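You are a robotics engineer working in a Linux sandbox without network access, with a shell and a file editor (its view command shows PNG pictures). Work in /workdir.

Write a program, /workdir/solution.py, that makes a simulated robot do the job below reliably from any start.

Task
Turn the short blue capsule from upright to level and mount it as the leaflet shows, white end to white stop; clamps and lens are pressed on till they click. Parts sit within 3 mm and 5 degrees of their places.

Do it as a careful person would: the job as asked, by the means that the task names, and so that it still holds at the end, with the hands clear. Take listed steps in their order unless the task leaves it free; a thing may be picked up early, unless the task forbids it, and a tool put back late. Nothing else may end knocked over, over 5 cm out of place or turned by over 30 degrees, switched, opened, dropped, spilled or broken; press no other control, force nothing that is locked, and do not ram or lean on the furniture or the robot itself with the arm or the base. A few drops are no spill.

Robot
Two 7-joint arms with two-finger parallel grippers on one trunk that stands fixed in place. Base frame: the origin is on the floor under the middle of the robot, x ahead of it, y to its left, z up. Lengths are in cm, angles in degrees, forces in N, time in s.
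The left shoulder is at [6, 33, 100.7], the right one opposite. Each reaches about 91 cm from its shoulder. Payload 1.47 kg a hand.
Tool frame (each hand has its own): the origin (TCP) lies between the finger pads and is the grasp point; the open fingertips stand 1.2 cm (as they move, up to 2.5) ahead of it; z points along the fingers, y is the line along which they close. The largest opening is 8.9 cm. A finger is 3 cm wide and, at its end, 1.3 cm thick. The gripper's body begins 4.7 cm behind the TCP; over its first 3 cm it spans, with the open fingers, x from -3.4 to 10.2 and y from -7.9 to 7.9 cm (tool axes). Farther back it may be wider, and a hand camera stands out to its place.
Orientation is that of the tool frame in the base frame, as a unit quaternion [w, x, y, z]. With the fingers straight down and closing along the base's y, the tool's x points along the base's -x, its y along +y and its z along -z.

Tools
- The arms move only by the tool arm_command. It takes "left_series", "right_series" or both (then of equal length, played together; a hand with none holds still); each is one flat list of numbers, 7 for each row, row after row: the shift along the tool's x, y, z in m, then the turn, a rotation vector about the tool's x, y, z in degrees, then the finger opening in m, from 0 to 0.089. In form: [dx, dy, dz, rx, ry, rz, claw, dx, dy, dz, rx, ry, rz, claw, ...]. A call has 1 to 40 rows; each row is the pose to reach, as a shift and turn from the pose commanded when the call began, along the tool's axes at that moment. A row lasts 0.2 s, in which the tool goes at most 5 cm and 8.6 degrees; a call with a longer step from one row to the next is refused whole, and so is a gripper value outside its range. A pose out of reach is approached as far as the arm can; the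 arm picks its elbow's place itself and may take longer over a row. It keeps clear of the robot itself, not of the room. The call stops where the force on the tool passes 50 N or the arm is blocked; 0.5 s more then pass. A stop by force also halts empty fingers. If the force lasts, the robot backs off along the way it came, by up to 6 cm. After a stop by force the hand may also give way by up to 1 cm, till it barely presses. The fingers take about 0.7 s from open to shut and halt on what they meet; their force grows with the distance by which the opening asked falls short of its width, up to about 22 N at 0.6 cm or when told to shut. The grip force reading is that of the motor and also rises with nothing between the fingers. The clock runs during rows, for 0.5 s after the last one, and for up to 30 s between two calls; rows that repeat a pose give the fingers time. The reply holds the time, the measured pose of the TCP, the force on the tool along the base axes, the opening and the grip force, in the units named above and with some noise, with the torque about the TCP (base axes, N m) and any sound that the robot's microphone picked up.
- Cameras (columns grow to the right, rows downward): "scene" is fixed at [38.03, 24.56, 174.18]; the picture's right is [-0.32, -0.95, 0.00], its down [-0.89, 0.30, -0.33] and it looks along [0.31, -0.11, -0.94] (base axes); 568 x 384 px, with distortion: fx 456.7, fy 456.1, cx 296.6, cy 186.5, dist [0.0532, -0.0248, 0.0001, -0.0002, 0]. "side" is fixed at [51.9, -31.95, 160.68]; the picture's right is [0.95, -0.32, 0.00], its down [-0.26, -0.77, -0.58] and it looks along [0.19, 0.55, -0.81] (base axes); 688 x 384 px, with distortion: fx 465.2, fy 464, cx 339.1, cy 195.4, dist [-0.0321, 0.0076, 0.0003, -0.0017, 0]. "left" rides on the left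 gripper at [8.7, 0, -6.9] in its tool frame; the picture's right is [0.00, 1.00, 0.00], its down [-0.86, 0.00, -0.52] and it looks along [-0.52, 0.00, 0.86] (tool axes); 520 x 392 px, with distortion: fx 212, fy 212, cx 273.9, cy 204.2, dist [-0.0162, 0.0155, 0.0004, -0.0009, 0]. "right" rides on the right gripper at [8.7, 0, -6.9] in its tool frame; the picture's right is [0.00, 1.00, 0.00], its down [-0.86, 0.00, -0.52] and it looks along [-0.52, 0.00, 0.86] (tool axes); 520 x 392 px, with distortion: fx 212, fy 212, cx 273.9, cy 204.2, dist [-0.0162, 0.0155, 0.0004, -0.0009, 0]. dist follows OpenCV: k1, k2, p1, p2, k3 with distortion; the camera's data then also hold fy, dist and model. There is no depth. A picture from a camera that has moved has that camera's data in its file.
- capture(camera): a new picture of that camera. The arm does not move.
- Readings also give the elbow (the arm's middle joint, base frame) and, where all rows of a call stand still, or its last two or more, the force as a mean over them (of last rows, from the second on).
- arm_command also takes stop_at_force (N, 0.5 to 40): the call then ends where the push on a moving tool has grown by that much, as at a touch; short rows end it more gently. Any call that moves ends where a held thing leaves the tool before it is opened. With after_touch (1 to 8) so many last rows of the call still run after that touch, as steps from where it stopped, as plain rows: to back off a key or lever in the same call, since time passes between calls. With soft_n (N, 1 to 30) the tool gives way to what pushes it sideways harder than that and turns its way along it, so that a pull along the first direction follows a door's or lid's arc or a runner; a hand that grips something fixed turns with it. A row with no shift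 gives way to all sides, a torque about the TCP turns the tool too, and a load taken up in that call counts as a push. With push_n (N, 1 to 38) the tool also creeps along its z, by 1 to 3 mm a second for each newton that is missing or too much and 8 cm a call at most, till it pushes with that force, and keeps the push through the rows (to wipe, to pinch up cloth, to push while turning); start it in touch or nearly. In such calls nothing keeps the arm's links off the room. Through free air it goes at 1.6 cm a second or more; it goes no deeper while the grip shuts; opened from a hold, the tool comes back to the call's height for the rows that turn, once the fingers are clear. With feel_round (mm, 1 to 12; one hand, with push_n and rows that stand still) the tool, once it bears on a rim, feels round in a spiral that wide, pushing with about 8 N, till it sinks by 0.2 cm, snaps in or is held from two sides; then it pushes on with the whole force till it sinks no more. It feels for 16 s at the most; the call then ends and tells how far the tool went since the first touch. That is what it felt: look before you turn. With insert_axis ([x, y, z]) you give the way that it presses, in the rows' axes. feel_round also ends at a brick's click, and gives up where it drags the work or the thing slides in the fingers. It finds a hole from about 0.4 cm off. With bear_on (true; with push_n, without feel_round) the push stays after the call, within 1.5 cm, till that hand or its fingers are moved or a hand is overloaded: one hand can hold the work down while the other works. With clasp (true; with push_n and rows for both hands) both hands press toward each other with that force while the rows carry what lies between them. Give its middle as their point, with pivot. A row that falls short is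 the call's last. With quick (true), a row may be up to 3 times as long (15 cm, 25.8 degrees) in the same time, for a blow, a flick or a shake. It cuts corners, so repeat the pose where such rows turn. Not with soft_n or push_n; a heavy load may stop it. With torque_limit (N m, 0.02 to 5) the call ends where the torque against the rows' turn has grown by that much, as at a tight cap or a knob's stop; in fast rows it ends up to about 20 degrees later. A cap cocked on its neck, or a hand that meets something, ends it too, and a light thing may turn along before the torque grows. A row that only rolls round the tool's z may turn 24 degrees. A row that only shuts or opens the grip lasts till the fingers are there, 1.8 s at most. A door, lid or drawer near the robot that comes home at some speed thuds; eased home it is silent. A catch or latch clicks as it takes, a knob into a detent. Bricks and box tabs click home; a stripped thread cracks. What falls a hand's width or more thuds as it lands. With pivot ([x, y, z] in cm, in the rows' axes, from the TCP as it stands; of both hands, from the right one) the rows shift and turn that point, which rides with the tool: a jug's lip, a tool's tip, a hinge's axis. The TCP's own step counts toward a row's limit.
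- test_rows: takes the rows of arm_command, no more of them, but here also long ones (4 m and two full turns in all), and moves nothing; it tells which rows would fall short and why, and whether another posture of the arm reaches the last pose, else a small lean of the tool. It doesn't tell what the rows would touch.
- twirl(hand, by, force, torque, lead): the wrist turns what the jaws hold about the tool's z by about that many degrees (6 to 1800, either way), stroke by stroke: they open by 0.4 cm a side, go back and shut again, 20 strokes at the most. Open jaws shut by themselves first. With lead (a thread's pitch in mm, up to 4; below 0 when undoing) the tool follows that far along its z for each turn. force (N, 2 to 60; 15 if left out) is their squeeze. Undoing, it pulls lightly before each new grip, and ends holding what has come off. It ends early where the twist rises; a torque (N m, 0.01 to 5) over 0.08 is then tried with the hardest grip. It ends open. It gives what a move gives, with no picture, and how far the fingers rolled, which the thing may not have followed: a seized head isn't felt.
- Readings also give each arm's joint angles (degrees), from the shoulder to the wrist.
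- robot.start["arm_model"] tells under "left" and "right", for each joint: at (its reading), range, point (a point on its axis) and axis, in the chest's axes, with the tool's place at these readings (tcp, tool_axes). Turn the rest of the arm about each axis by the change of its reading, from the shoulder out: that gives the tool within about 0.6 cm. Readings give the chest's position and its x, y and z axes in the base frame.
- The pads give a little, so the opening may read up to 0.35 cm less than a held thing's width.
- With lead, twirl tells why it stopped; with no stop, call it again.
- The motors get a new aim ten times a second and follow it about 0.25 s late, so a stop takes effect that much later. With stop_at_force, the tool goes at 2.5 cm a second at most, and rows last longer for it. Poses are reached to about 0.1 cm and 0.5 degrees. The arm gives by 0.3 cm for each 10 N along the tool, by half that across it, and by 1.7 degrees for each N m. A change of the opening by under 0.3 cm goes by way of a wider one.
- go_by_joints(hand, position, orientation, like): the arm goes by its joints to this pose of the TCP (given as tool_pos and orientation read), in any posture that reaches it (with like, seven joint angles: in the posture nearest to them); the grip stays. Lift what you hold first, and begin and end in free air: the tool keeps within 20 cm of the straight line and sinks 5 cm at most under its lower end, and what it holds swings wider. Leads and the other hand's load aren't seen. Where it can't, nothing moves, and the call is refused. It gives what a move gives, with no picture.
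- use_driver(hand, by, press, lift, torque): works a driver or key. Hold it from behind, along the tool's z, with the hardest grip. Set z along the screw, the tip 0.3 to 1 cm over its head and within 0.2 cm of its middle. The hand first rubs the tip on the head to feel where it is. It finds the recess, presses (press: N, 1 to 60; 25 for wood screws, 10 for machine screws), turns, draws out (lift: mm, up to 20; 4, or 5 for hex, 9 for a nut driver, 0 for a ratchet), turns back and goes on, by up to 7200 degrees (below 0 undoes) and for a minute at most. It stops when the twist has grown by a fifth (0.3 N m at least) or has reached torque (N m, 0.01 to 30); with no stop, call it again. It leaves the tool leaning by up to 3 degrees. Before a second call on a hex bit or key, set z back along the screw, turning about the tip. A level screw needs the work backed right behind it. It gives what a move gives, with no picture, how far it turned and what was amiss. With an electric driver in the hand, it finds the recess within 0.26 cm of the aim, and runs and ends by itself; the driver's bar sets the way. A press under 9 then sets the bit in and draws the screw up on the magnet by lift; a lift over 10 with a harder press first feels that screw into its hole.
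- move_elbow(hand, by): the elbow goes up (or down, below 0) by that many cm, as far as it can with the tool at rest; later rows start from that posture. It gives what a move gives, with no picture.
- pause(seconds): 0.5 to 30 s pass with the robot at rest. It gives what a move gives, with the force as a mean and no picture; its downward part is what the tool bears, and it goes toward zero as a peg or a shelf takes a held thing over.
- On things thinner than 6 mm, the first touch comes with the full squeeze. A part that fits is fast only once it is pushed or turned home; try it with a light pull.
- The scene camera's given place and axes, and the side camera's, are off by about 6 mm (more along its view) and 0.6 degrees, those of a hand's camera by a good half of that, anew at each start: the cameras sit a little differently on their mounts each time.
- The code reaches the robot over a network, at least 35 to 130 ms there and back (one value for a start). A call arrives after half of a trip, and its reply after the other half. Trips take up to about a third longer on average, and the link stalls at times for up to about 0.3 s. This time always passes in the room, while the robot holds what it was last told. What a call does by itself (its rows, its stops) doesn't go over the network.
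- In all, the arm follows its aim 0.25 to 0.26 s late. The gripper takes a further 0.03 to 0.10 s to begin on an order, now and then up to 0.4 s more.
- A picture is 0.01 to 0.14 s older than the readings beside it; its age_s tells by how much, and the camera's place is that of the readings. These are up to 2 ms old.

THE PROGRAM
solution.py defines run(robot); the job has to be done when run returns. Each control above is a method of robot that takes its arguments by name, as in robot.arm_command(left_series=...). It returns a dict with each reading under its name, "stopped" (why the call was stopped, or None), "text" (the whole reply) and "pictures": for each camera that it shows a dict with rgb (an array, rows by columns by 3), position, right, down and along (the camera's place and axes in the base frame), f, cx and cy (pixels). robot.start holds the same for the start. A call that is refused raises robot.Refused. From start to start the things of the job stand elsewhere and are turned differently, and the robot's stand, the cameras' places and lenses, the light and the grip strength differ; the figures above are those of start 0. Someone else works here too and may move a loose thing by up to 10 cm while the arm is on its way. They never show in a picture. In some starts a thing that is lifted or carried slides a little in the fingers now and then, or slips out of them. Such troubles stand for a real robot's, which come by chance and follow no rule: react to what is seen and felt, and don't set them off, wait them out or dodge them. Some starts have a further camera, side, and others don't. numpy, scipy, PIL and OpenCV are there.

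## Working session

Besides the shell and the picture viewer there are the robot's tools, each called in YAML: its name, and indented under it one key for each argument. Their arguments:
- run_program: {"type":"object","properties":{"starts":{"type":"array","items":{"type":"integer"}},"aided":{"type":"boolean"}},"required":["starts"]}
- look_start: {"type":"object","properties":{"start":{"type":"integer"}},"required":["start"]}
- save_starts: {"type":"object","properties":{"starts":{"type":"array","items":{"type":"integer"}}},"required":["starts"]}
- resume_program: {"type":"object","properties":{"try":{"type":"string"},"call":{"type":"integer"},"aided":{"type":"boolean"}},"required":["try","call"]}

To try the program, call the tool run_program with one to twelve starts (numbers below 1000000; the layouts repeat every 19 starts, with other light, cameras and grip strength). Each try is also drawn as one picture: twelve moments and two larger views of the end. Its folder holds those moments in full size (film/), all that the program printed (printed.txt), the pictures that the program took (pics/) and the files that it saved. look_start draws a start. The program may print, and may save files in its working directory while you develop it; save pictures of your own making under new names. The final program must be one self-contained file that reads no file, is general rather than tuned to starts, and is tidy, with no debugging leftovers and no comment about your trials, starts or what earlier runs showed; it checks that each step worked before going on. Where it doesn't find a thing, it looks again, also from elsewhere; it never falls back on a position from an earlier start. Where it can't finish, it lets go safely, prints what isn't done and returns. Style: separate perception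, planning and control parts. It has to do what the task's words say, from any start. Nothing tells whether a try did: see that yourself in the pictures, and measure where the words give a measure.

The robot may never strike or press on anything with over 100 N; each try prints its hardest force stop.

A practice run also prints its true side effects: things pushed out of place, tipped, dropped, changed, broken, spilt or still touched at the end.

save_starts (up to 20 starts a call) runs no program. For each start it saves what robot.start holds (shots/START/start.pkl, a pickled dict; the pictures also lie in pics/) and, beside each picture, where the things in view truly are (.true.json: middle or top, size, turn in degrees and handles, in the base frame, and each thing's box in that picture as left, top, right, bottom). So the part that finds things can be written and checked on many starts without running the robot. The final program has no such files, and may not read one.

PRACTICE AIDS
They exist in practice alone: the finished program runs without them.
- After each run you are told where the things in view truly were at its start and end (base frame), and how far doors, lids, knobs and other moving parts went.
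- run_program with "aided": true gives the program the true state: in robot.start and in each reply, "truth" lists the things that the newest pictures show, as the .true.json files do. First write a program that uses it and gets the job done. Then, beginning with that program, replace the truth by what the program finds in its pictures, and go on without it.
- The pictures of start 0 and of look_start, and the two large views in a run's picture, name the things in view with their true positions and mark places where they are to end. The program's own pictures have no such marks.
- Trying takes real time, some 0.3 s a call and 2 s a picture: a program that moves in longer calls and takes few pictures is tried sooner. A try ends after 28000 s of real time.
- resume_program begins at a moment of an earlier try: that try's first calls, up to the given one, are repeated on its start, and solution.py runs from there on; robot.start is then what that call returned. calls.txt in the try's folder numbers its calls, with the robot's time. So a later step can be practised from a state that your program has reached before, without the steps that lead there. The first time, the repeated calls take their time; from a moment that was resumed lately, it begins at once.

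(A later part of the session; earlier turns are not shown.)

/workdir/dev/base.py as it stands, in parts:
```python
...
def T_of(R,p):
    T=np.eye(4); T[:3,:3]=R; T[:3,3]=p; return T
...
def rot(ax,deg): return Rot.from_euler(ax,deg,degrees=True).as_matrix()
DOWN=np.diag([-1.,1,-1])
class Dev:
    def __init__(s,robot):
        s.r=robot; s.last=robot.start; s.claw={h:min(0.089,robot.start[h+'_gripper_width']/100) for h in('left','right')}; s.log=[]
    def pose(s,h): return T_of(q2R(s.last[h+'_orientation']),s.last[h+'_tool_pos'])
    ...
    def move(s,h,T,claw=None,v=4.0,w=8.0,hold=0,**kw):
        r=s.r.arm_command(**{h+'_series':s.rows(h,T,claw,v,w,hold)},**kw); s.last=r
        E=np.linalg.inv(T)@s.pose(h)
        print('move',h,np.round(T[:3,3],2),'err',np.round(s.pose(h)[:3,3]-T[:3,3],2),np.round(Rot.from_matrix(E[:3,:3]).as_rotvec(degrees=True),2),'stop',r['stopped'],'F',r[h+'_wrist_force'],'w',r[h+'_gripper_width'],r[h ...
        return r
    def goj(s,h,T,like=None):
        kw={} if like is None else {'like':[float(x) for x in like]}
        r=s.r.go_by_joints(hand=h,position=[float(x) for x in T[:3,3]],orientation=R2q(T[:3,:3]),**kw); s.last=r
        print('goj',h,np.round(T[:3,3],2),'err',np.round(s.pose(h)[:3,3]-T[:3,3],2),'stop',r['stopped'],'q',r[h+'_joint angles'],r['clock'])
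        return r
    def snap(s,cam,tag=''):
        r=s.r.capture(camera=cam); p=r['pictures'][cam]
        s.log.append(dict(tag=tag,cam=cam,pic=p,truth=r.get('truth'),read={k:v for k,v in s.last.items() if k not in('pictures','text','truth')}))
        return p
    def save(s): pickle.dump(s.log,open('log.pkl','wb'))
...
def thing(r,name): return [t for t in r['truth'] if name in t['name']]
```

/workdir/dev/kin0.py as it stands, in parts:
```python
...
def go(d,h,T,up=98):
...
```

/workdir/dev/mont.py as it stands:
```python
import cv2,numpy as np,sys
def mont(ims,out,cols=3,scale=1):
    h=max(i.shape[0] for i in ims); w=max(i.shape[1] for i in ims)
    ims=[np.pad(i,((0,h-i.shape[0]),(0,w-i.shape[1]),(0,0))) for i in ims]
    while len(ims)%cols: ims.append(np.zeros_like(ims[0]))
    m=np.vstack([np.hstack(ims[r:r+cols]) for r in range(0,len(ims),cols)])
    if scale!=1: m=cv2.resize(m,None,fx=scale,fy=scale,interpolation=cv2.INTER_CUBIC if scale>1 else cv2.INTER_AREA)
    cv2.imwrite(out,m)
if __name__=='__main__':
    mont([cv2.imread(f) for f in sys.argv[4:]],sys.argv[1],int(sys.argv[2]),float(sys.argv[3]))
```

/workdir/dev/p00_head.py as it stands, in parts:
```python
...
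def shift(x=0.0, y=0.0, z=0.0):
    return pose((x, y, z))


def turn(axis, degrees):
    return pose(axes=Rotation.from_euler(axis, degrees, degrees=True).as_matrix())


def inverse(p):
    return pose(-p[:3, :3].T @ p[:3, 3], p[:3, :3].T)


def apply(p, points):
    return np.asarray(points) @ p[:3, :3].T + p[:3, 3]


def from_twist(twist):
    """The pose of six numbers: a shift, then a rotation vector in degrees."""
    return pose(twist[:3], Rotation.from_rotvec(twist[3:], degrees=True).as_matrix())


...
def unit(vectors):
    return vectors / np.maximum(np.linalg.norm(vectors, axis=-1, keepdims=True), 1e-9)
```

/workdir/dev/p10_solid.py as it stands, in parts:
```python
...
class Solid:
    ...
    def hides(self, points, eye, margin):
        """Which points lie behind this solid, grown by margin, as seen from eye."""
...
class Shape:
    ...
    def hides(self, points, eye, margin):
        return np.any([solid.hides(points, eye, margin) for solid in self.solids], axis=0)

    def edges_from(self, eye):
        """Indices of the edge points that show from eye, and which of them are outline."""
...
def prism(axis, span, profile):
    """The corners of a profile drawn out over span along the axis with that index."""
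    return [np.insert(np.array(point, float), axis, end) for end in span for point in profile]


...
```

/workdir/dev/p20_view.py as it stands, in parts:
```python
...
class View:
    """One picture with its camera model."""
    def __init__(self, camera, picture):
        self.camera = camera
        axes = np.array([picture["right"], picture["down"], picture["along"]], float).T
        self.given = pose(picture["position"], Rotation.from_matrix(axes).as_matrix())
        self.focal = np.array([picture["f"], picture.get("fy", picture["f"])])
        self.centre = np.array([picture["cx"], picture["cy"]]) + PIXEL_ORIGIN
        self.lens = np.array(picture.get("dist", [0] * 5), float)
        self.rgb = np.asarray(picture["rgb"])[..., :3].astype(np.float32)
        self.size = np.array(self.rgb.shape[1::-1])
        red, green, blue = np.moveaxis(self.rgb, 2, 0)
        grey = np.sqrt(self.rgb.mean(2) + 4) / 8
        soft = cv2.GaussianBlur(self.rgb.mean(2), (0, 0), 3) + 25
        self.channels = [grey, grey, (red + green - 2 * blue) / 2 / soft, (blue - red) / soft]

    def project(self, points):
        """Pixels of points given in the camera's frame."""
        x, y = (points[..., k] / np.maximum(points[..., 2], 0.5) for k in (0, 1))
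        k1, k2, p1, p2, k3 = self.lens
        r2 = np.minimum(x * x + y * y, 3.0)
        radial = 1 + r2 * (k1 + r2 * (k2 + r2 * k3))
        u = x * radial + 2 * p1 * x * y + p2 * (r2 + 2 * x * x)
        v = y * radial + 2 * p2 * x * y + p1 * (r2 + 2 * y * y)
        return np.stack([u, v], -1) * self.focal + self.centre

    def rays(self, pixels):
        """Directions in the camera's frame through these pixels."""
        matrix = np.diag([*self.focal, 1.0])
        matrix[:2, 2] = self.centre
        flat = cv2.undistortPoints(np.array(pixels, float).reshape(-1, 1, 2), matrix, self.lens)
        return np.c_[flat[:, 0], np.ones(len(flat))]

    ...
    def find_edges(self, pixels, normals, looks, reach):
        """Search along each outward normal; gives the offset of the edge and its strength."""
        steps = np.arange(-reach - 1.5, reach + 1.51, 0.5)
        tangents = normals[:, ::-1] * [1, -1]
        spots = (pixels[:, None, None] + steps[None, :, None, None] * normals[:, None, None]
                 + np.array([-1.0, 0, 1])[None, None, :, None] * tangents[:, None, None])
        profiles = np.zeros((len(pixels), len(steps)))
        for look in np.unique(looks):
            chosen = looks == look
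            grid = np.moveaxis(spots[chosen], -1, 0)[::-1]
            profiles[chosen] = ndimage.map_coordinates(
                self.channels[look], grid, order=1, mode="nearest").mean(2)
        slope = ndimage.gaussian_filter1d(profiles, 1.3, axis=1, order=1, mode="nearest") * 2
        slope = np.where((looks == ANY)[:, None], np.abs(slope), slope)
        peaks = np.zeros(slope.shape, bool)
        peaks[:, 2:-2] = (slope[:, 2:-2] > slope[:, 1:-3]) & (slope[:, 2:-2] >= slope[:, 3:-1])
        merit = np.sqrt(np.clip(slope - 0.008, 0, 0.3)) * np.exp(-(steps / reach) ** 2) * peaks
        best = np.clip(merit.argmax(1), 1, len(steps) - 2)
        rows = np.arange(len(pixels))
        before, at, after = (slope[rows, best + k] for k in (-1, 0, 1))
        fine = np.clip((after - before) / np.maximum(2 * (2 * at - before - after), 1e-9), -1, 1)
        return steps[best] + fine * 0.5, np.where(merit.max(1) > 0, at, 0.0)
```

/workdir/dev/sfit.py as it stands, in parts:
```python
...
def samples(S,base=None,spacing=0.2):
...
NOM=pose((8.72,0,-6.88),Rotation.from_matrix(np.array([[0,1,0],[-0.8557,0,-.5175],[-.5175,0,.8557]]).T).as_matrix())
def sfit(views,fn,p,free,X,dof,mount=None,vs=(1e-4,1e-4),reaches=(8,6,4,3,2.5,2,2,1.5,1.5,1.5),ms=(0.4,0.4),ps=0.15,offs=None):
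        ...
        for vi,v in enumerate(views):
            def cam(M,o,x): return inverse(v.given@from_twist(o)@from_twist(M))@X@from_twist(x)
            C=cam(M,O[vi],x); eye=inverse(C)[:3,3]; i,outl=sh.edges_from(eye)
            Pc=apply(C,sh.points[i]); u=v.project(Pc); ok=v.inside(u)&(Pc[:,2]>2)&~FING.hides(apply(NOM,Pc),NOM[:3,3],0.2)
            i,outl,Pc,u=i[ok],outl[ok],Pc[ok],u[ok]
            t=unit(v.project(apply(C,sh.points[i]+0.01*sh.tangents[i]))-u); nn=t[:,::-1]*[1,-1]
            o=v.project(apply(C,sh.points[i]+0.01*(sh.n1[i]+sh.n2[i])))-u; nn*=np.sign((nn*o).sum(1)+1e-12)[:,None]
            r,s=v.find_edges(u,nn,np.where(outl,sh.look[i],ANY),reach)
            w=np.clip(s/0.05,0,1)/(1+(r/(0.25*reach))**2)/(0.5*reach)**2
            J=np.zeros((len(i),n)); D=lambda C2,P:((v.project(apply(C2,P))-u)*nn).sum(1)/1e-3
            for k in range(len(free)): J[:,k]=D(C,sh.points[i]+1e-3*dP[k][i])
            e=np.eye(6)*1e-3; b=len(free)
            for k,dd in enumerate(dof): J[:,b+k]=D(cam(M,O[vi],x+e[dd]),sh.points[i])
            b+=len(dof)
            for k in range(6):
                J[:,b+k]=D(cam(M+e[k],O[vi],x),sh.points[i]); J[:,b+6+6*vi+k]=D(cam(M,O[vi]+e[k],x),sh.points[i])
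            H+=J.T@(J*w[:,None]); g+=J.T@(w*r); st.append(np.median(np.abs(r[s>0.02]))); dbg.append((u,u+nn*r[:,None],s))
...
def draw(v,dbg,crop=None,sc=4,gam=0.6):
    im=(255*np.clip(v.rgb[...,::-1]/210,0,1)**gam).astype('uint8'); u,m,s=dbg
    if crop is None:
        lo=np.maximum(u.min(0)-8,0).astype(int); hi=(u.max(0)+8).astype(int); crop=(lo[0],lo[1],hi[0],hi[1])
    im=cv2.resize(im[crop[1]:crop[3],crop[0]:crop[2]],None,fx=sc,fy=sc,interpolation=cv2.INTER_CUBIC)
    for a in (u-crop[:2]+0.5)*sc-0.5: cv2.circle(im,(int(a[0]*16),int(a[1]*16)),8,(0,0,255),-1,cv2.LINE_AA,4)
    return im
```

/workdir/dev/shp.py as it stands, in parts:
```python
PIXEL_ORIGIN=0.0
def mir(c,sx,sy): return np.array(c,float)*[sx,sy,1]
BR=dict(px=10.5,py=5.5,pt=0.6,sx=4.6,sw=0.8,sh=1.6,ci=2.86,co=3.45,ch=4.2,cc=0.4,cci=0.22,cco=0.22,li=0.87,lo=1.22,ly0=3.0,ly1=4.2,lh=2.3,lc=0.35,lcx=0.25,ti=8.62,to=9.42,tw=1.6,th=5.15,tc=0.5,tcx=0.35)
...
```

View /workdir/m1.png

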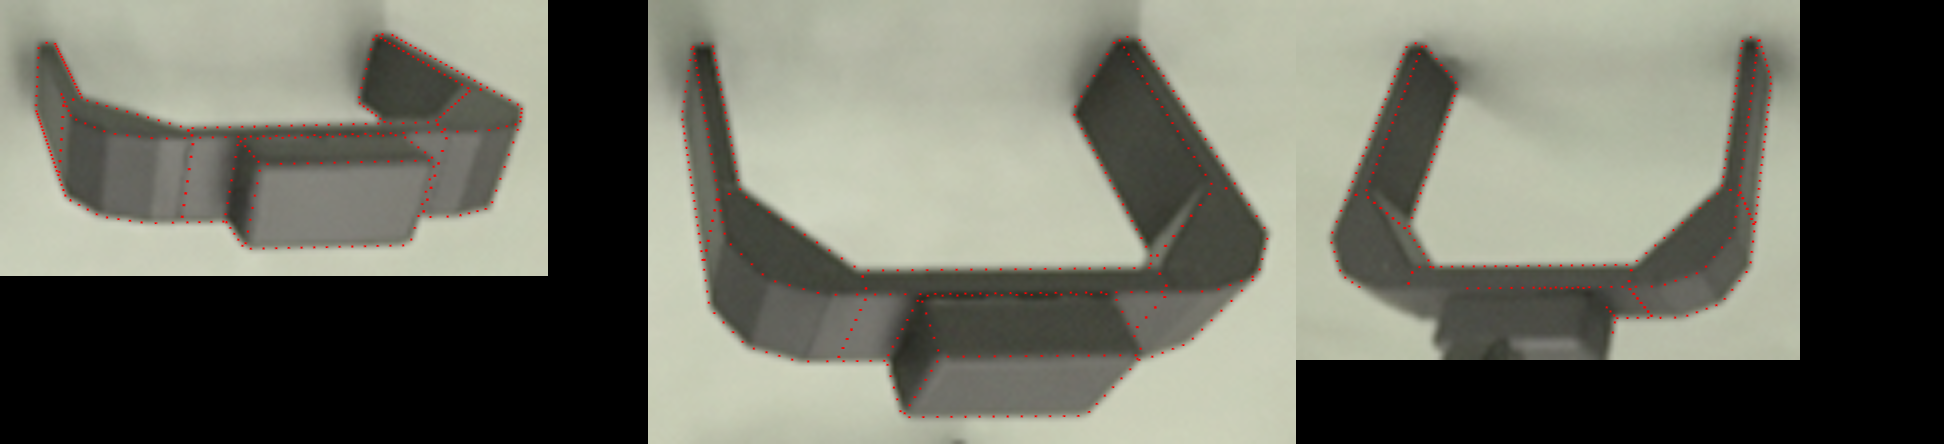

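View /workdir/m2.png

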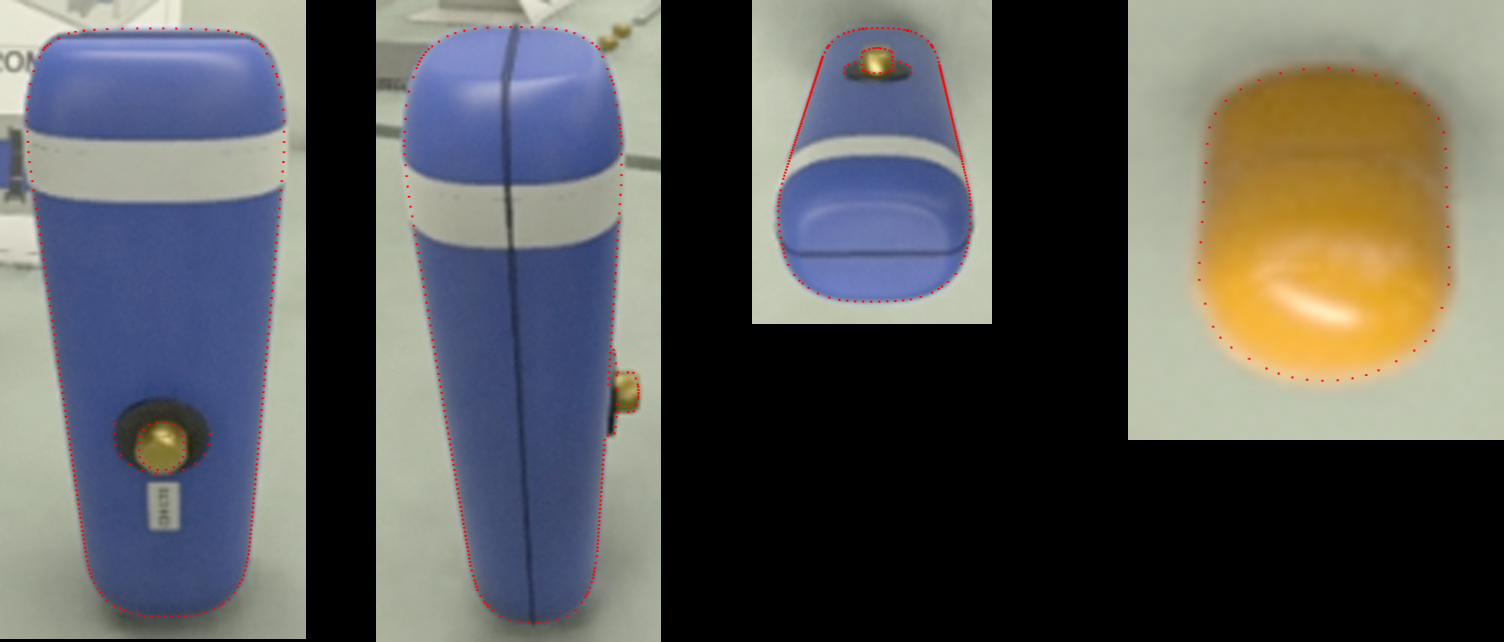

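```bash
cd /workdir; python3 -c "
import cv2,sys,pickle,numpy as np
sys.path.insert(0,'dev')
from mont import mont
L=pickle.load(open('runs/005_start7/log.pkl','rb'))
g=lambda x:(255*(np.clip(x[...,::-1]/140.,0,1))**0.55).astype('uint8')
I=[g(l['pic']['rgb']) for l in L]
a=cv2.resize(I[15][230:392,20:270],None,fx=3,fy=3,interpolation=cv2.INTER_CUBIC)
mont([a]+[cv2.resize(I[i][200:362,x:x+250],None,fx=3,fy=3,interpolation=cv2.INTER_CUBIC) for i,x in((23,140),(26,140),(27,140))],'m1.png',2,1)
"
```

```text
(no output)
```

View /workdir/m1.png

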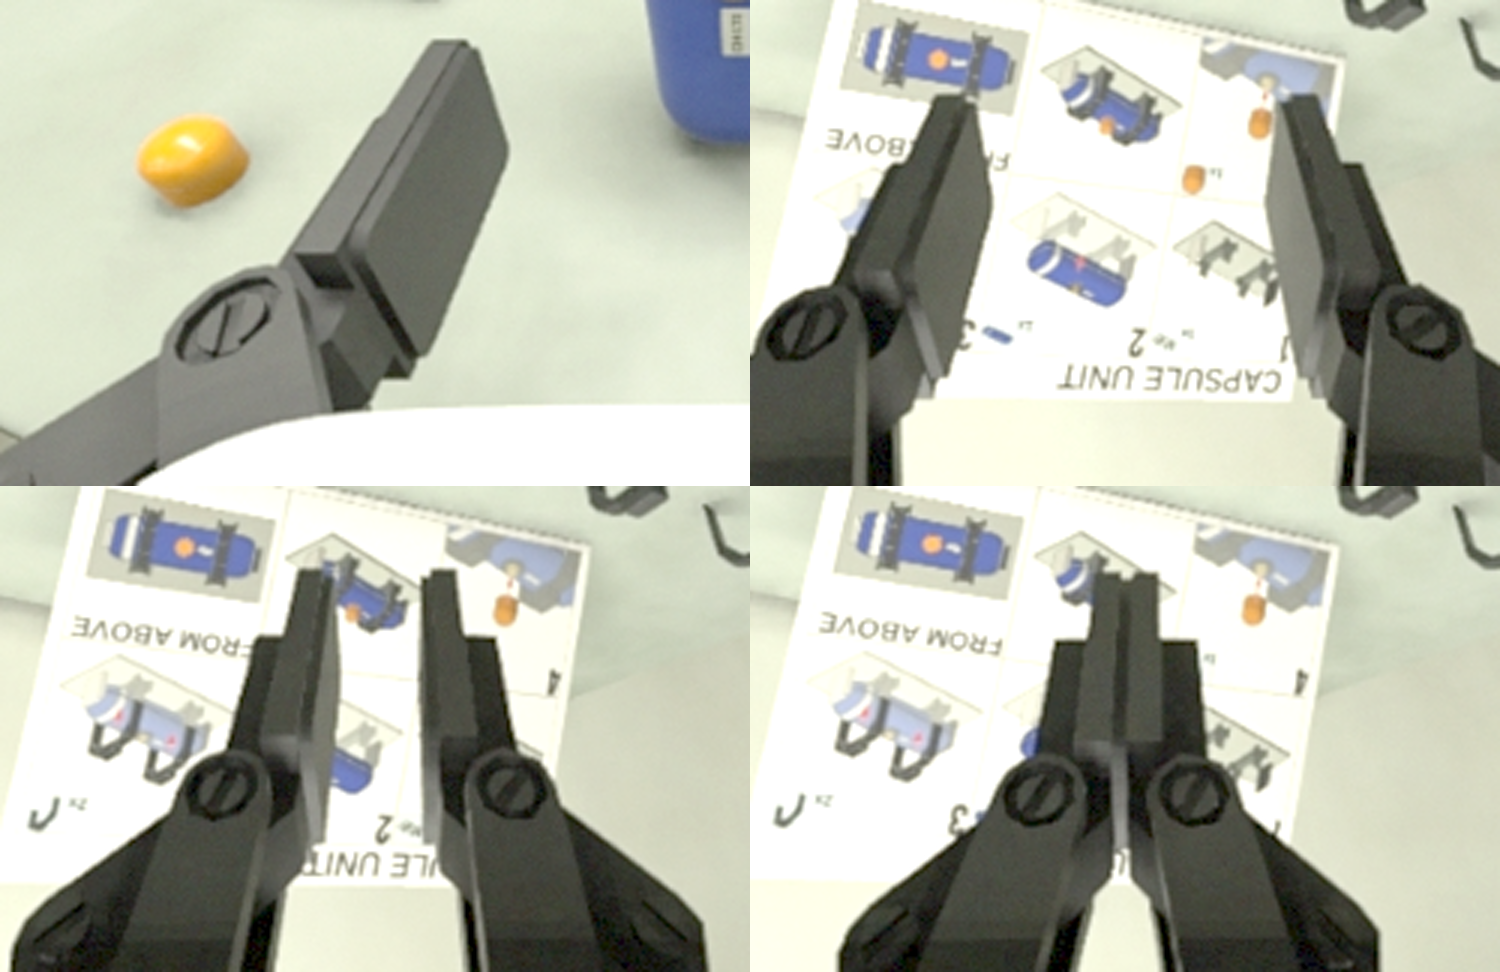

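```bash
cd /workdir/dev; cat > t.py <<'E'
exec(open('sfit.py').read())
L=pickle.load(open('../runs/005_start7/log.pkl','rb'))
def mk(l,gam):
    v=View(l['cam'],l['pic']); rgb=(v.rgb/128+0.02)**gam; r,g,b=np.moveaxis(rgb,2,0); gr=rgb.mean(2); k=np.median(gr)*gam**0.5
    v.channels=[gr/k,gr/k,((r+g)/2-b)/k,(b-r)/k]; return v
for gam in(0.5,1,1.5,2.2):
    print('gamma',gam)
    V=[mk(l,gam) for l in L[:9]]
    X=shift(66.8,32.4,74)@turn('z',-104); M=np.array([0.474,-0.018,0.079,-0.236,-0.121,-0.07])
    p,X,M,O,dbg=sfit(V,clamp,{**CL,'un':5.5,'gz':3.9,'gy':2.1,'y3':2.6,'y2':3.4,'z2':5.65,'z1':4.8,'top':5.95},list(CL),X,[0,1,5],M,vs=(0.05,0.05),reaches=(4,3,3,2,2,1.5,1.5),ps=0.3)
    V=[mk(l,gam) for l in L[9:18]]
    p,X,M,O=pickle.load(open('ca.pkl','rb'))
    p,X,M,O,dbg=sfit(V,capsule,p,list(CA),X,[1,2,3],M,vs=(0.05,0.05),reaches=(3,2,2,1.5,1.5),offs=O,ps=0.5)
E
time python3 t.py
```

```text
gamma 0.5
res [0.193 0.242 0.143 0.391 0.231 0.185 0.318 0.193 0.245]
pose [  66.86    32.425   74.      -0.      -0.    -103.637]
mount [ 0.452 -0.076  0.076 -0.401 -0.064 -0.06 ]
{'t': 0.778, 'li': 3.586, 'lo': 3.939, 'z1': 4.845, 'y2': 3.443, 'z2': 5.615, 'y3': 2.695, 'top': 5.915, 'un': 5.462, 'gz': 3.679, 'gy': 2.093, 'gw': 1.347, 'gt': 6.974, 'gx': 0.742}
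res [0.102 0.144 0.15  0.131 0.12  0.162 0.097 0.101 0.089]
pose [ 62.71  -22.945  82.5    14.295 -89.173  14.295]
mount [ 0.433 -0.108 -0.251 -0.653  0.26   0.058]
{'a': 2.706, 'b': 2.114, 'n': 2.737, 'L': 8.381, 'e': 2.157, 'sa': 0.688, 'sb': 0.684, 'm': 2.036, 'sr': 0.526, 'sh': 3.0, 'sc': 0.126, 'sct': 0.278, 'cr': 1.185, 'chh': 2.305}
gamma 1
res [0.172 0.203 0.137 0.278 0.177 0.142 0.22  0.185 0.185]
pose [  66.858   32.425   74.      -0.      -0.    -103.616]
mount [ 0.443 -0.066  0.063 -0.402 -0.04  -0.078]
{'t': 0.79, 'li': 3.575, 'lo': 3.949, 'z1': 4.847, 'y2': 3.45, 'z2': 5.632, 'y3': 2.682, 'top': 5.935, 'un': 5.458, 'gz': 3.693, 'gy': 2.096, 'gw': 1.35, 'gt': 6.992, 'gx': 0.75}
res [0.102 0.115 0.094 0.116 0.087 0.133 0.093 0.125 0.088]
pose [ 62.707 -22.942  82.5    14.308 -89.171  14.308]
mount [ 0.43  -0.093 -0.277 -0.618  0.272  0.043]
{'a': 2.743, 'b': 2.15, 'n': 2.722, 'L': 8.412, 'e': 2.141, 'sa': 0.676, 'sb': 0.67, 'm': 1.958, 'sr': 0.526, 'sh': 3.009, 'sc': 0.093, 'sct': 0.33, 'cr': 1.188, 'chh': 2.333}
gamma 1.5
res [0.142 0.175 0.141 0.196 0.142 0.124 0.16  0.148 0.138]
pose [  66.858   32.423   74.      -0.      -0.    -103.625]
mount [ 0.438 -0.059  0.055 -0.413 -0.028 -0.071]
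{'t': 0.8, 'li': 3.567, 'lo': 3.958, 'z1': 4.848, 'y2': 3.457, 'z2': 5.648, 'y3': 2.671, 'top': 5.956, 'un': 5.458, 'gz': 3.709, 'gy': 2.098, 'gw': 1.351, 'gt': 7.011, 'gx': 0.756}
res [0.094 0.084 0.084 0.099 0.085 0.129 0.103 0.126 0.081]
pose [ 62.706 -22.936  82.5    14.305 -89.172  14.305]
mount [ 0.426 -0.067 -0.35  -0.563  0.294  0.036]
{'a': 2.795, 'b': 2.19, 'n': 2.699, 'L': 8.457, 'e': 2.097, 'sa': 0.665, 'sb': 0.659, 'm': 1.894, 'sr': 0.546, 'sh': 2.998, 'sc': 0.043, 'sct': 0.302, 'cr': 1.2, 'chh': 2.363}
gamma 2.2
res [0.145 0.156 0.13  0.151 0.148 0.144 0.12  0.142 0.137]
pose [  66.86    32.416   74.      -0.      -0.    -103.662]
mount [ 0.444 -0.049  0.043 -0.423 -0.05  -0.057]
{'t': 0.813, 'li': 3.56, 'lo': 3.969, 'z1': 4.87, 'y2': 3.427, 'z2': 5.7, 'y3': 2.618, 'top': 5.986, 'un': 5.464, 'gz': 3.729, 'gy': 2.098, 'gw': 1.357, 'gt': 7.036, 'gx': 0.765}
res [0.088 0.083 0.088 0.078 0.095 0.118 0.085 0.119 0.09 ]
pose [ 62.709 -22.931  82.5    14.36  -89.165  14.36 ]
mount [ 0.428 -0.058 -0.424 -0.557  0.299  0.022]
{'a': 2.842, 'b': 2.223, 'n': 2.674, 'L': 8.512, 'e': 2.086, 'sa': 0.656, 'sb': 0.648, 'm': 1.89, 'sr': 0.556, 'sh': 3.041, 'sc': 0.071, 'sct': 0.297, 'cr': 1.212, 'chh': 2.38}
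real	0m16.473s
user	0m24.668s
sys	0m0.328s
```

```bash
cd /workdir/dev; python3 - <<'E'
s=open('p20_view.py').read()
a=s.index("        red, green, blue = np.moveaxis"); b=s.index("    def project")
s=s[:a]+'''        # Lenses blur in linear light, so edges are located there, after a white balance.
        light = (self.rgb / 255) ** 2.2
        light /= np.percentile(light[::4, ::4], 85, axis=(0, 1)) + 1e-3
        red, green, blue = np.moveaxis(light, 2, 0)
        self.grey = light.mean(2)
        self.channels = [self.grey, self.grey, (red + green) / 2 - blue, blue - red]

'''+s[b:]
a=s.index("        profiles = np.zeros")
s=s[:a]+'''        grid = np.moveaxis(spots, -1, 0)[::-1]
        level = ndimage.map_coordinates(self.grey, grid, order=1, mode="nearest").mean(2)
        profiles = level.copy()
        for look in (BLUE, ORANGE):
            profiles[looks == look] = ndimage.map_coordinates(
                self.channels[look], grid[:, looks == look], order=1, mode="nearest").mean(2)
        slope = ndimage.gaussian_filter1d(profiles, 1.3, axis=1, order=1, mode="nearest") * 2
        slope = np.where((looks == ANY)[:, None], np.abs(slope), slope)
        contrast = slope / (ndimage.gaussian_filter1d(level, 2, axis=1, mode="nearest") + 0.04)
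        peaks = np.zeros(slope.shape, bool)
        peaks[:, 2:-2] = (slope[:, 2:-2] > slope[:, 1:-3]) & (slope[:, 2:-2] >= slope[:, 3:-1])
        merit = np.sqrt(np.clip(contrast - 0.025, 0, 0.6)) * np.exp(-(steps / reach) ** 2) * peaks
        best = np.clip(merit.argmax(1), 1, len(steps) - 2)
        rows = np.arange(len(pixels))
        before, at, after = (slope[rows, best + k] for k in (-1, 0, 1))
        fine = np.clip((after - before) / np.maximum(2 * (2 * at - before - after), 1e-9), -1, 1)
        return steps[best] + fine * 0.5, np.where(merit.max(1) > 0, contrast[rows, best], 0.0)


'''
s=s.replace(" + PIXEL_ORIGIN","")
open('p20_view.py','w').write(s)
s=open('sfit.py').read().replace("np.clip(s/0.05,0,1)","np.clip(s/0.15,0,1)").replace("s>0.02","s>0.06"); open('sfit.py','w').write(s)
E
cat >> shp.py <<'E'
def tipz(w): return -3.004+np.sqrt(30.25-(w/2-0.9)**2)
FI=dict(h0=0.,px=1.5,pt=0.2,po=0.1,pl=3.9,pc=0.2,fx=1.55,ft=0.7,f0=0.0,rx=0.8,rt=1.4,ro=0.5,kx=1.5,ky=1.1,kz=4.3,kr=0.65)
def fingers(p,w):
    g=type('P',(),p); h=w/2+g.h0; t=tipz(w)+g.f0; S=[]
    for s in(1,-1):
        S.append((mir(prism(1,(h,h+g.pt),[(k*a,b) for k in(1,-1) for a,b in[(g.px,t-g.pl),(g.px,t-g.po-g.pc),(g.px-g.pc,t-g.po)]]),1,s),DARK,False))
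        S.append((mir(box((-g.fx,g.fx),(h+g.pt,h+g.ft),(t-g.pl,t)),1,s),DARK,False))
        S.append((mir(box((-g.rx,g.rx),(h+g.ft,h+g.rt),(t-4.6,t-g.ro)),1,s),DARK,False))
    return S
E
cat > t.py <<'E'
exec(open('sfit.py').read())
L=pickle.load(open('../runs/004_start13/log.pkl','rb'))[2:]
V=[View(l['cam'],l['pic']) for l in L]
p,X,M,O=pickle.load(open('br.pkl','rb'))
fr=[k for k in BR if k not in('pt','cci','cco','lcx','sx')]
p,X,M13,O,dbg=sfit(V,bracket,p,fr,X,[0,1,2,5],M,vs=(0.05,0.05),reaches=(2,2,1.5,1.5,1.5,1.5))
L7=pickle.load(open('../runs/005_start7/log.pkl','rb'))
data=[(View('right',l['pic']),l['read']['right_gripper_width'],0) for l in L7[21:28]+L7[15:17]]
data+=[(V[i],8.89,1) for i in(0,2,9)]+[(View('left',L7[i]['pic']),8.92,2) for i in(1,7)]
pri=[(np.array([0.428,-0.058,-0.424,-0.557,0.299,0.022]),.07),(M13,.05),(np.array([0.444,-0.049,0.043,-0.423,-0.05,-0.057]),.1)]
for s in range(19):
    d=pickle.load(open(f'../shots/{s}/start.pkl','rb'))
    for h in HANDS: data.append((View(h,d['pictures'][h]),d[h+'_gripper_width'],len(pri))); pri.append((np.zeros(6),0.35))
Ms=np.array([m for m,_ in pri]); p=dict(FI); free=[k for k in FI if k[0]!='k']
for it,reach in enumerate((14,12,10,8,6,4,3,3,2,2,2,1.5,1.5,1.5)):
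    n=len(free)+6*len(Ms); H=np.zeros((n,n)); g=np.zeros(n); dbg=[]; st=[]; cache={}
    for v,w,mi in data:
        if w not in cache:
            sh,idx=samples(fingers(p,w),spacing=0.12); cache[w]=sh,[(samples(fingers({**p,k:p[k]+1e-3},w),idx)-sh.points) for k in free]
        sh,dP=cache[w]
        C=inverse(NOM@from_twist(Ms[mi])); i,o=sh.edges_from(inverse(C)[:3,3]); i=i[o&(sh.points[i,2]>tipz(w)-3.3)]
        u=v.project(apply(C,sh.points[i])); t=unit(v.project(apply(C,sh.points[i]+0.01*sh.tangents[i]))-u); nn=t[:,::-1]*[1,-1]
        o=v.project(apply(C,sh.points[i]+0.01*(sh.n1[i]+sh.n2[i])))-u; nn*=np.sign((nn*o).sum(1)+1e-12)[:,None]
        keep=~sh.hides(sh.points[i]+unit(sh.n1[i]+sh.n2[i])*0.08+(sh.points[i]-inverse(C)[:3,3]),inverse(C)[:3,3],0) if False else np.ones(len(i),bool)
        eye=inverse(C)[:3,3]; ray=v.rays(u+nn*1.5)@C[:3,:3]; keep=~sh.hides(eye+ray*30,eye,0)
        i,u,nn=i[keep],u[keep],nn[keep]
        r,s=v.find_edges(u,nn,sh.look[i],reach); wt=np.clip(s/0.3,0,1)/(1+(r/(0.25*reach))**2)/(0.5*reach)**2
        J=np.zeros((len(i),n)); D=lambda C2,P:((v.project(apply(C2,P))-u)*nn).sum(1)/1e-3
        for k in range(len(free)): J[:,k]=D(C,sh.points[i]+dP[k][i])
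        for k in range(6): J[:,len(free)+6*mi+k]=D(inverse(NOM@from_twist(Ms[mi]+np.eye(6)[k]*1e-3)),sh.points[i])
        H+=J.T@(J*wt[:,None]); g+=J.T@(wt*r); dbg.append((u,u,s)); st.append(np.median(np.abs(r)))
    sg=np.r_[[0.3 if reach<9 else 1e-3]*len(free),np.repeat([s for _,s in pri],6)]; cur=np.r_[[p[k]-FI[k] for k in free],(Ms-[m for m,_ in pri]).ravel()]
    d=np.linalg.solve(H+np.diag(1/sg**2),g-cur/sg**2)
    for k,kk in enumerate(free): p[kk]+=d[k]
    Ms+=d[len(free):].reshape(-1,6)
print(np.array(st)); print({k:round(float(p[k]),3) for k in free}); print(Ms[:3]); print(Ms[3:].mean(0),Ms[3:].std(0)); print(Ms[[3+14,3+26,3+15]])
mont([draw(data[i][0],dbg[i],c,4) for i,c in[(7,(110,230,230,360)),(2,(170,210,290,340)),(6,(210,210,330,340))]],'../m1.png',3)
E
time python3 t.py
```

```text
res [0.177 0.174 0.182 0.236 0.185 0.25  0.244 0.382 0.253 0.211]
pose [  62.898   -9.208   73.964   -0.      -0.    -106.364]
mount [-0.001 -0.285 -0.092 -0.25  -0.087 -0.067]
{'px': 10.425, 'py': 5.438, 'sw': 0.79, 'sh': 1.645, 'ci': 2.824, 'co': 3.441, 'ch': 4.18, 'cc': 0.313, 'li': 0.846, 'lo': 1.241, 'ly0': 3.002, 'ly1': 4.198, 'lh': 2.264, 'lc': 0.286, 'ti': 8.587, 'to': 9.398, 'tw': 1.6, 'th': 4.96, 'tc': 0.43, 'tcx': 0.284}
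[0.098 0.354 0.172 0.24  0.242 0.236 1.713 0.075 0.075 0.074 0.079 0.061 0.121 0.1   0.074 0.098 0.092 0.078 0.072 0.094 0.083 0.121 0.104 0.074 0.074 0.088 0.093 0.113
 0.094 0.098 0.073 0.062 0.073 0.098 0.074 0.09  0.065 0.078 0.076 0.081 0.065 0.089 0.07  0.077 0.089 0.095 0.079 0.091 0.068 0.092 0.084 0.072]
{'h0': -0.009, 'px': 1.498, 'pt': 0.024, 'po': -0.117, 'pl': 3.902, 'pc': 0.23, 'fx': 1.553, 'ft': 0.709, 'f0': -0.141, 'rx': 0.727, 'rt': 1.418, 'ro': 0.527}
[[ 0.438 -0.023 -0.276 -0.512  0.243  0.011]
 [ 0.009 -0.174 -0.176 -0.27  -0.09  -0.05 ]
 [ 0.464  0.012  0.355 -0.368 -0.067 -0.039]]
[ 0.062  0.125  0.104  0.085  0.086 -0.038] [0.254 0.197 0.364 0.099 0.148 0.176]
[[ 0.473  0.054 -0.293 -0.094  0.079  0.032]
 [ 0.005 -0.119 -0.199  0.025 -0.088 -0.082]
 [ 0.491  0.083  0.398  0.04  -0.17   0.012]]
real	0m18.370s
user	0m32.795s
sys	0m0.990s
```

View /workdir/m1.png

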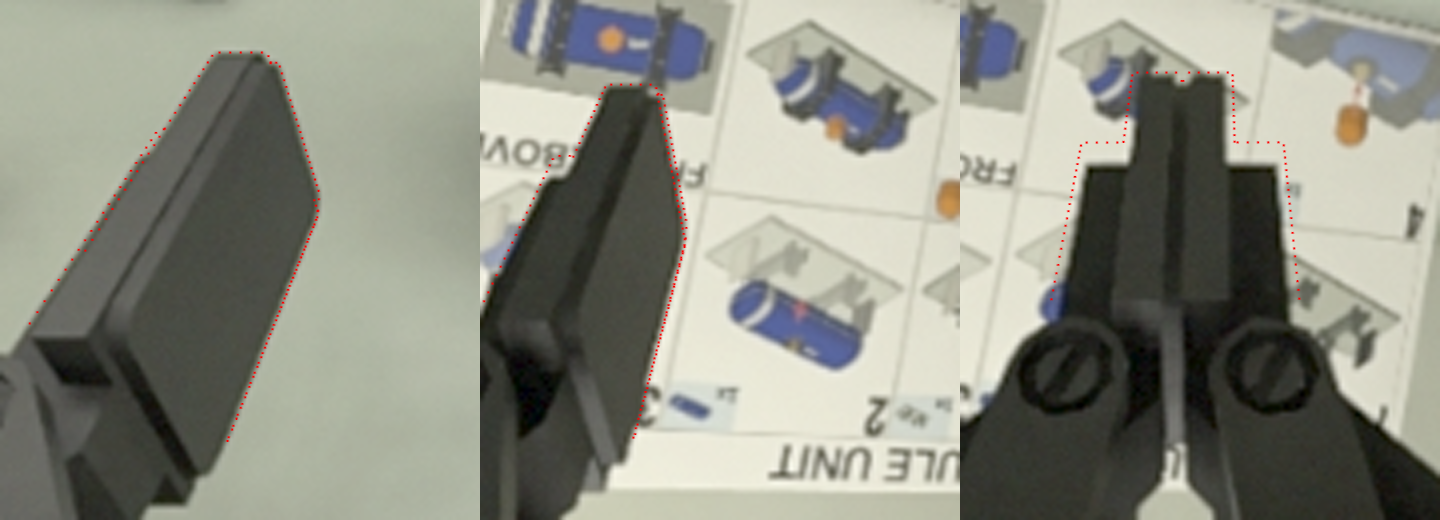

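```bash
cd /workdir/dev; cp t.py fit_fingers.py; sed -i 's/L7\[21:28\]/L7[21:27]/; s/p=dict(FI); free=\[k for k in FI if k\[0\]!=.k.\]/FI.update(ro=1.15,rx=0.8,rt=1.35,f0=-0.1,po=0.0); p=dict(FI); free=[k for k in FI if k[0]!="k" and k not in("pt","pl")]/; s/(7,(110,230,230,360)),(2,(170,210,290,340)),(6,/(6,(110,230,230,360)),(2,(170,210,290,340)),(5,/' fit_fingers.py; python3 fit_fingers.py | tail -12
```

```text
mount [-0.001 -0.285 -0.092 -0.25  -0.087 -0.067]
{'px': 10.425, 'py': 5.438, 'sw': 0.79, 'sh': 1.645, 'ci': 2.824, 'co': 3.441, 'ch': 4.18, 'cc': 0.313, 'li': 0.846, 'lo': 1.241, 'ly0': 3.002, 'ly1': 4.198, 'lh': 2.264, 'lc': 0.286, 'ti': 8.587, 'to': 9.398, 'tw': 1.6, 'th': 4.96, 'tc': 0.43, 'tcx': 0.284}
[0.116 0.31  0.188 0.208 0.134 0.176 0.1   0.101 0.077 0.086 0.066 0.134 0.128 0.075 0.1   0.092 0.078 0.071 0.09  0.069 0.114 0.109 0.072 0.092 0.087 0.133 0.125 0.094
 0.094 0.092 0.066 0.074 0.128 0.088 0.089 0.054 0.085 0.097 0.094 0.059 0.073 0.068 0.073 0.107 0.074 0.059 0.097 0.051 0.085 0.081 0.078]
{'h0': -0.004, 'px': 1.461, 'po': 0.086, 'pc': 0.164, 'fx': 1.421, 'ft': 0.836, 'f0': 0.07, 'rx': 0.766, 'rt': 1.421, 'ro': 1.083}
[[ 0.433 -0.062 -0.307 -0.489  0.263 -0.006]
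 [ 0.009 -0.216 -0.205 -0.254 -0.087 -0.049]
 [ 0.465 -0.025  0.331 -0.355 -0.06  -0.034]]
[ 0.064  0.085  0.077  0.094  0.076 -0.034] [0.25  0.192 0.368 0.094 0.121 0.169]
[[ 0.469  0.028 -0.325 -0.012  0.101  0.022]
 [ 0.013 -0.151 -0.23   0.098 -0.108 -0.053]
 [ 0.481  0.048  0.367  0.085 -0.122  0.001]]
```

```bash
cd /workdir/dev; cat >> kin0.py <<'E'
def sh(x=0,y=0,z=0): return T_of(np.eye(3),[x,y,z])
def tn(a,d): return T_of(rot(a,d),[0,0,0])
TD=T_of(DOWN,[0,0,0])
def tr(d,name,near=None):
    t=thing(d.last,name)
    if near is not None: t=sorted(t,key=lambda t:np.linalg.norm(np.array(t['centre'])-near))
    return t[0]
def show(d):
    print('   truth',[(t['name'].split()[-1],t['centre'],t['yaw'],t['tilt']) for t in d.last['truth'] if t['name']!='leaflet'])
def fine(d,h,T,**kw):
    d.move(h,T,hold=1,**kw)
    for i in range(2):
        e=np.linalg.inv(d.pose(h))@T
        if np.linalg.norm(e[:3,3])<0.08: break
        d.move(h,T,hold=1)
E
cat > e4.py <<'E'
def run(robot):
    d=Dev(robot); s=robot.start
    b=tr(d,'bracket'); c=tr(d,'blue')
    B=sh(b['centre'][0],b['centre'][1],74)@tn('z',b['yaw'])
    C=sh(*c['centre'])@tn('z',c['yaw'])@sh(-0.4)@tn('y',-90)@tn('x',180)
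    h='right'
    G=tn('y',10)@TD@tn('z',180)@sh(0,0,-0.5)
    print(np.round(C@G,2))
    go(d,h,C@G@sh(0,0,-9),95); d.snap(h); show(d)
    fine(d,h,C@G,v=2); d.snap(h)
    d.move(h,d.pose(h),claw=0.0,hold=5); d.snap(h); show(d)
    d.move(h,sh(0,0,8)@d.pose(h),v=2); d.snap(h); show(d)
    P=B@sh(0,0,3.8)@G
    Tu=sh(0,0,14)@P; d.goj(h,Tu,best(h,Tu)); d.snap(h); show(d)
    fine(d,h,sh(0,0,4.2)@P,v=2); d.snap(h); show(d)
    d.move(h,sh(0,0,-0.5)@P,v=0.3,stop_at_force=6); d.snap(h); show(d)
    d.move(h,d.pose(h),claw=0.075,hold=3); d.snap(h); show(d)
    d.move(h,sh(0,0,10)@d.pose(h),v=2); d.snap(h); d.snap('scene'); show(d)
    go(d,h,T_of(DOWN,[35,-45,105]),105)
    h='left'
    k=tr(d,'clamp',[59,13,77]); K=sh(k['centre'][0],k['centre'][1],74)@tn('z',k['yaw'])
    G=sh(0,0,6.0+0.15)@tn('y',0)@TD@sh(0,0,-2.5)
    d.claw[h]=0.05
    go(d,h,sh(0,0,6)@K@G,95); d.snap(h); show(d)
    d.save()
E
cat base.py kin0.py e4.py > ../solution.py
```

```text
(no output)
```

run_program:
  starts: [13]
  aided: true

```text
start 13: the program ran to its end; ended at 47 s after 30 calls; force stops 0; side effects: none; picture: runs/006_start13/film.png
truly, at the start (base frame, cm): capsule bracket middle [63.0, -9.2, 76.6], turned -107.0 degrees; short blue capsule middle [66.1, -32.4, 82.5], turned 158.0 degrees; black strap clamp middle [73.5, 20.0, 77.5], turned -129.0 degrees; black strap clamp middle [59.0, 13.3, 77.5], turned -72.0 degrees; orange lens middle [81.3, 18.8, 75.1], turned -56.0 degrees
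truly, at the end (base frame, cm): capsule bracket middle [63.0, -9.2, 76.6], turned -107.0 degrees; short blue capsule middle [63.0, -9.2, 78.5], turned -107.0 degrees; black strap clamp middle [73.5, 20.0, 77.5], turned -129.0 degrees; black strap clamp middle [59.0, 13.3, 77.5], turned -72.0 degrees; orange lens middle [81.3, 18.8, 75.1], turned -56.0 degrees; leaflet middle [87.2, -8.8, 87.3], turned -99.0 degrees
 [73.5, 20.0, 77.5], -129.0, 0), ('clamp', [59.0, 13.3, 77.5], -72.0, 0), ('lens', [81.3, 18.8, 75.1], -56.0, 0)]
move right [62.97 -9.28 77.79] err [ 0.01 -0.06  0.89] [0.08 0.06 0.06] stop stopped in row 16 (right hand): the force on the tool changed by as much as was asked; the commanded pose now lies on the row's line, as far along as the tool got F [0.1, -0.6, 0.8] w 5.62 27.2 q [19.3, 37.0, 1.5, 97.9, 10.9, 39.6, 119.5] ["stopped in row 16 (right hand): the force on the tool changed by as much as was asked; the commanded pose now lies on the row's line, as far along as the tool got"]
   truth [('bracket', [63.0, -9.2, 76.6], -107.0, 0), ('capsule', [63.0, -9.2, 78.5], -107.0, 0), ('clamp', [73.5, 20.0, 77.5], -129.0, 0), ('clamp', [59.0, 13.3, 77.5], -72.0, 0), ('lens', [81.3, 18.8, 75.1], -56.0, 0)]
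move right [62.98 -9.34 78.68] err [0. 0. 0.] [-0.  0. -0.] stop None F [-0.1, -0.1, 0.1] w 7.51 0.1 q [19.3, 37.0, 1.6, 97.9, 10.9, 39.6, 119.5] []
   truth [('bracket', [63.0, -9.2, 76.6], -107.0, 0), ('capsule', [63.0, -9.2, 78.5], -107.0, 0), ('clamp', [73.5, 20.0, 77.5], -129.0, 0), ('clamp', [59.0, 13.3, 77.5], -72.0, 0), ('lens', [81.3, 18.8, 75.1], -56.0, 0)]
move right [62.98 -9.34 88.68] err [-0.11  0.09 -0.12] [-0.  0. -0.] stop None F [-0.3, 0.6, -0.7] w 7.51 0.0 q [20.0, 28.1, 0.3, 94.3, 9.8, 51.9, 121.6] []
   truth [('bracket', [63.0, -9.2, 76.6], -107.0, 0), ('capsule', [63.0, -9.2, 78.5], -107.0, 0), ('clamp', [73.5, 20.0, 77.5], -129.0, 0), ('clamp', [59.0, 13.3, 77.5], -72.0, 0), ('lens', [81.3, 18.8, 75.1], -56.0, 0)]
move right [ 62.87  -9.25 105.  ] err [0.15 0.09 0.28] [ 0.07 -0.09 -0.01] stop None F [0.3, -0.3, 0.8] w 7.51 0.0 q [20.2, 23.6, -0.5, 73.8, 8.3, 76.6, 125.2] []
goj right [ 35. -45. 105.] err [0.04 0.07 0.03] stop None q [-22.2, -32.2, -0.1, 132.6, 0.0, 79.9, 157.6] 37.5
move right [ 35. -45. 105.] err [ 0.01 -0.04 -0.05] [ 0.34  0.   -0.11] stop None F [-0.3, 0.2, -0.4] w 7.51 0.1 q [-22.4, -32.7, -0.1, 133.0, -0.3, 79.5, 157.5] []
goj left [59.  13.3 95. ] err [-0.05  0.05 -0.11] stop None q [40.6, 20.6, -23.9, 95.1, 8.9, 66.4, 122.5] 45.5
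move left [59.   13.3  88.65] err [-0.01 -0.01  0.07] [-0.07 -0.09  0.02] stop None F [0.1, 0.2, -0.1] w 5.0 0.0 q [38.1, 23.8, -20.5, 100.7, 9.7, 57.2, 121.9] []
   truth [('bracket', [63.0, -9.2, 76.6], -107.0, 0), ('capsule', [63.0, -9.2, 78.5], -107.0, 0), ('clamp', [73.5, 20.0, 77.5], -129.0, 0), ('clamp', [59.0, 13.3, 77.5], -72.0, 0), ('lens', [81.3, 18.8, 75.1], -56.0, 0)]
```

```bash
cd /workdir; grep -v '^ *\[' runs/006_start13/printed.txt | sed "s/, ('clamp'.*//; s/ q \[[^]]*\]//" | cut -c1-200 | head -22; cat runs/006_start13/calls.txt | tail -3; python3 -c "
import cv2,sys,pickle,numpy as np
sys.path.insert(0,'dev')
from mont import mont
L=pickle.load(open('runs/006_start13/log.pkl','rb'))
g=lambda x:(255*(x[...,::-1]/255.)**0.7).astype('uint8')
mont([g(l['pic']['rgb'])[:,70:470] for l in [L[i] for i in (0,1,3,4,5,6,8,10)]],'m1.png',4,1)
"
```

```text
goj right [ 57.8  -29.05  95.  ] err [-0.06  0.03  0.02] stop None 6.6
move right [ 57.8  -29.05  84.15] err [0.06 0.17 0.01] [0.09 0.08 0.05] stop None F [0.1, 0.0, 0.3] w 8.89 0.1 []
   truth [('bracket', [63.0, -9.2, 76.6], -107.0, 0), ('capsule', [66.1, -32.4, 82.5], 158.0, 90)
move right [ 66.01 -32.37  82.59] err [-0.   -0.02 -0.1 ] [0.09 0.08 0.05] stop None F [-0.4, 0.0, 0.1] w 8.89 0.0 []
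move right [ 66.01 -32.37  82.59] err [-0.02 -0.1   0.06] [0.09 0.08 0.05] stop None F [-0.3, -0.4, -0.5] w 8.89 0.0 []
move right [ 66.01 -32.37  82.59] err [-0.07  0.01 -0.18] [0.24 0.07 0.03] stop None F [-0.1, 0.3, -0.9] w 8.89 0.1 []
move right [ 65.94 -32.36  82.41] err [ 0.01 -0.01  0.01] [ 0. -0. -0.] stop None F [0.0, 0.2, -0.3] w 5.62 27.1 []
   truth [('bracket', [63.0, -9.2, 76.6], -107.0, 0), ('capsule', [66.2, -32.4, 82.5], 0.0, 90)
move right [ 65.95 -32.37  90.42] err [ 0.16 -0.11  0.23] [ 0. -0. -0.] stop None F [0.1, -0.1, -0.8] w 5.62 27.4 []
   truth [('bracket', [63.0, -9.2, 76.6], -107.0, 0), ('capsule', [66.2, -32.5, 90.6], -16.0, 90)
goj right [62.97 -9.28 92.29] err [ 0.04 -0.03 -0.09] stop None 20.5
   truth [('bracket', [63.0, -9.2, 76.6], -107.0, 0), ('capsule', [63.0, -9.3, 92.1], -107.0, 0)
move right [62.97 -9.28 82.49] err [-0.07 -0.03  0.16] [-0.01 -0.01  0.07] stop None F [0.4, 0.9, -1.9] w 5.62 27.1 []
move right [62.97 -9.28 82.49] err [ 0.08  0.09 -0.09] [-0.01 -0.01  0.07] stop None F [0.3, -0.4, -0.9] w 5.62 27.9 []
move right [62.97 -9.28 82.49] err [ 0.06 -0.11 -0.08] [-0.01 -0.01  0.07] stop None F [0.2, 0.6, -1.2] w 5.62 27.5 []
   truth [('bracket', [63.0, -9.2, 76.6], -107.0, 0), ('capsule', [62.9, -9.3, 82.4], -107.0, 0)
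move right [62.97 -9.28 77.79] err [ 0.01 -0.06  0.89] [0.08 0.06 0.06] stop stopped in row 16 (right hand): the force on the tool changed by as much as was asked; the commanded pose now lies on the r
   truth [('bracket', [63.0, -9.2, 76.6], -107.0, 0), ('capsule', [63.0, -9.2, 78.5], -107.0, 0)
move right [62.98 -9.34 78.68] err [0. 0. 0.] [-0.  0. -0.] stop None F [-0.1, -0.1, 0.1] w 7.51 0.1 []
   truth [('bracket', [63.0, -9.2, 76.6], -107.0, 0), ('capsule', [63.0, -9.2, 78.5], -107.0, 0)
move right [62.98 -9.34 88.68] err [-0.11  0.09 -0.12] [-0.  0. -0.] stop None F [-0.3, 0.6, -0.7] w 7.51 0.0 []
   truth [('bracket', [63.0, -9.2, 76.6], -107.0, 0), ('capsule', [63.0, -9.2, 78.5], -107.0, 0)
28 45.5 s go_by_joints
29 47.0 s arm_command
30 47.1 s capture
```

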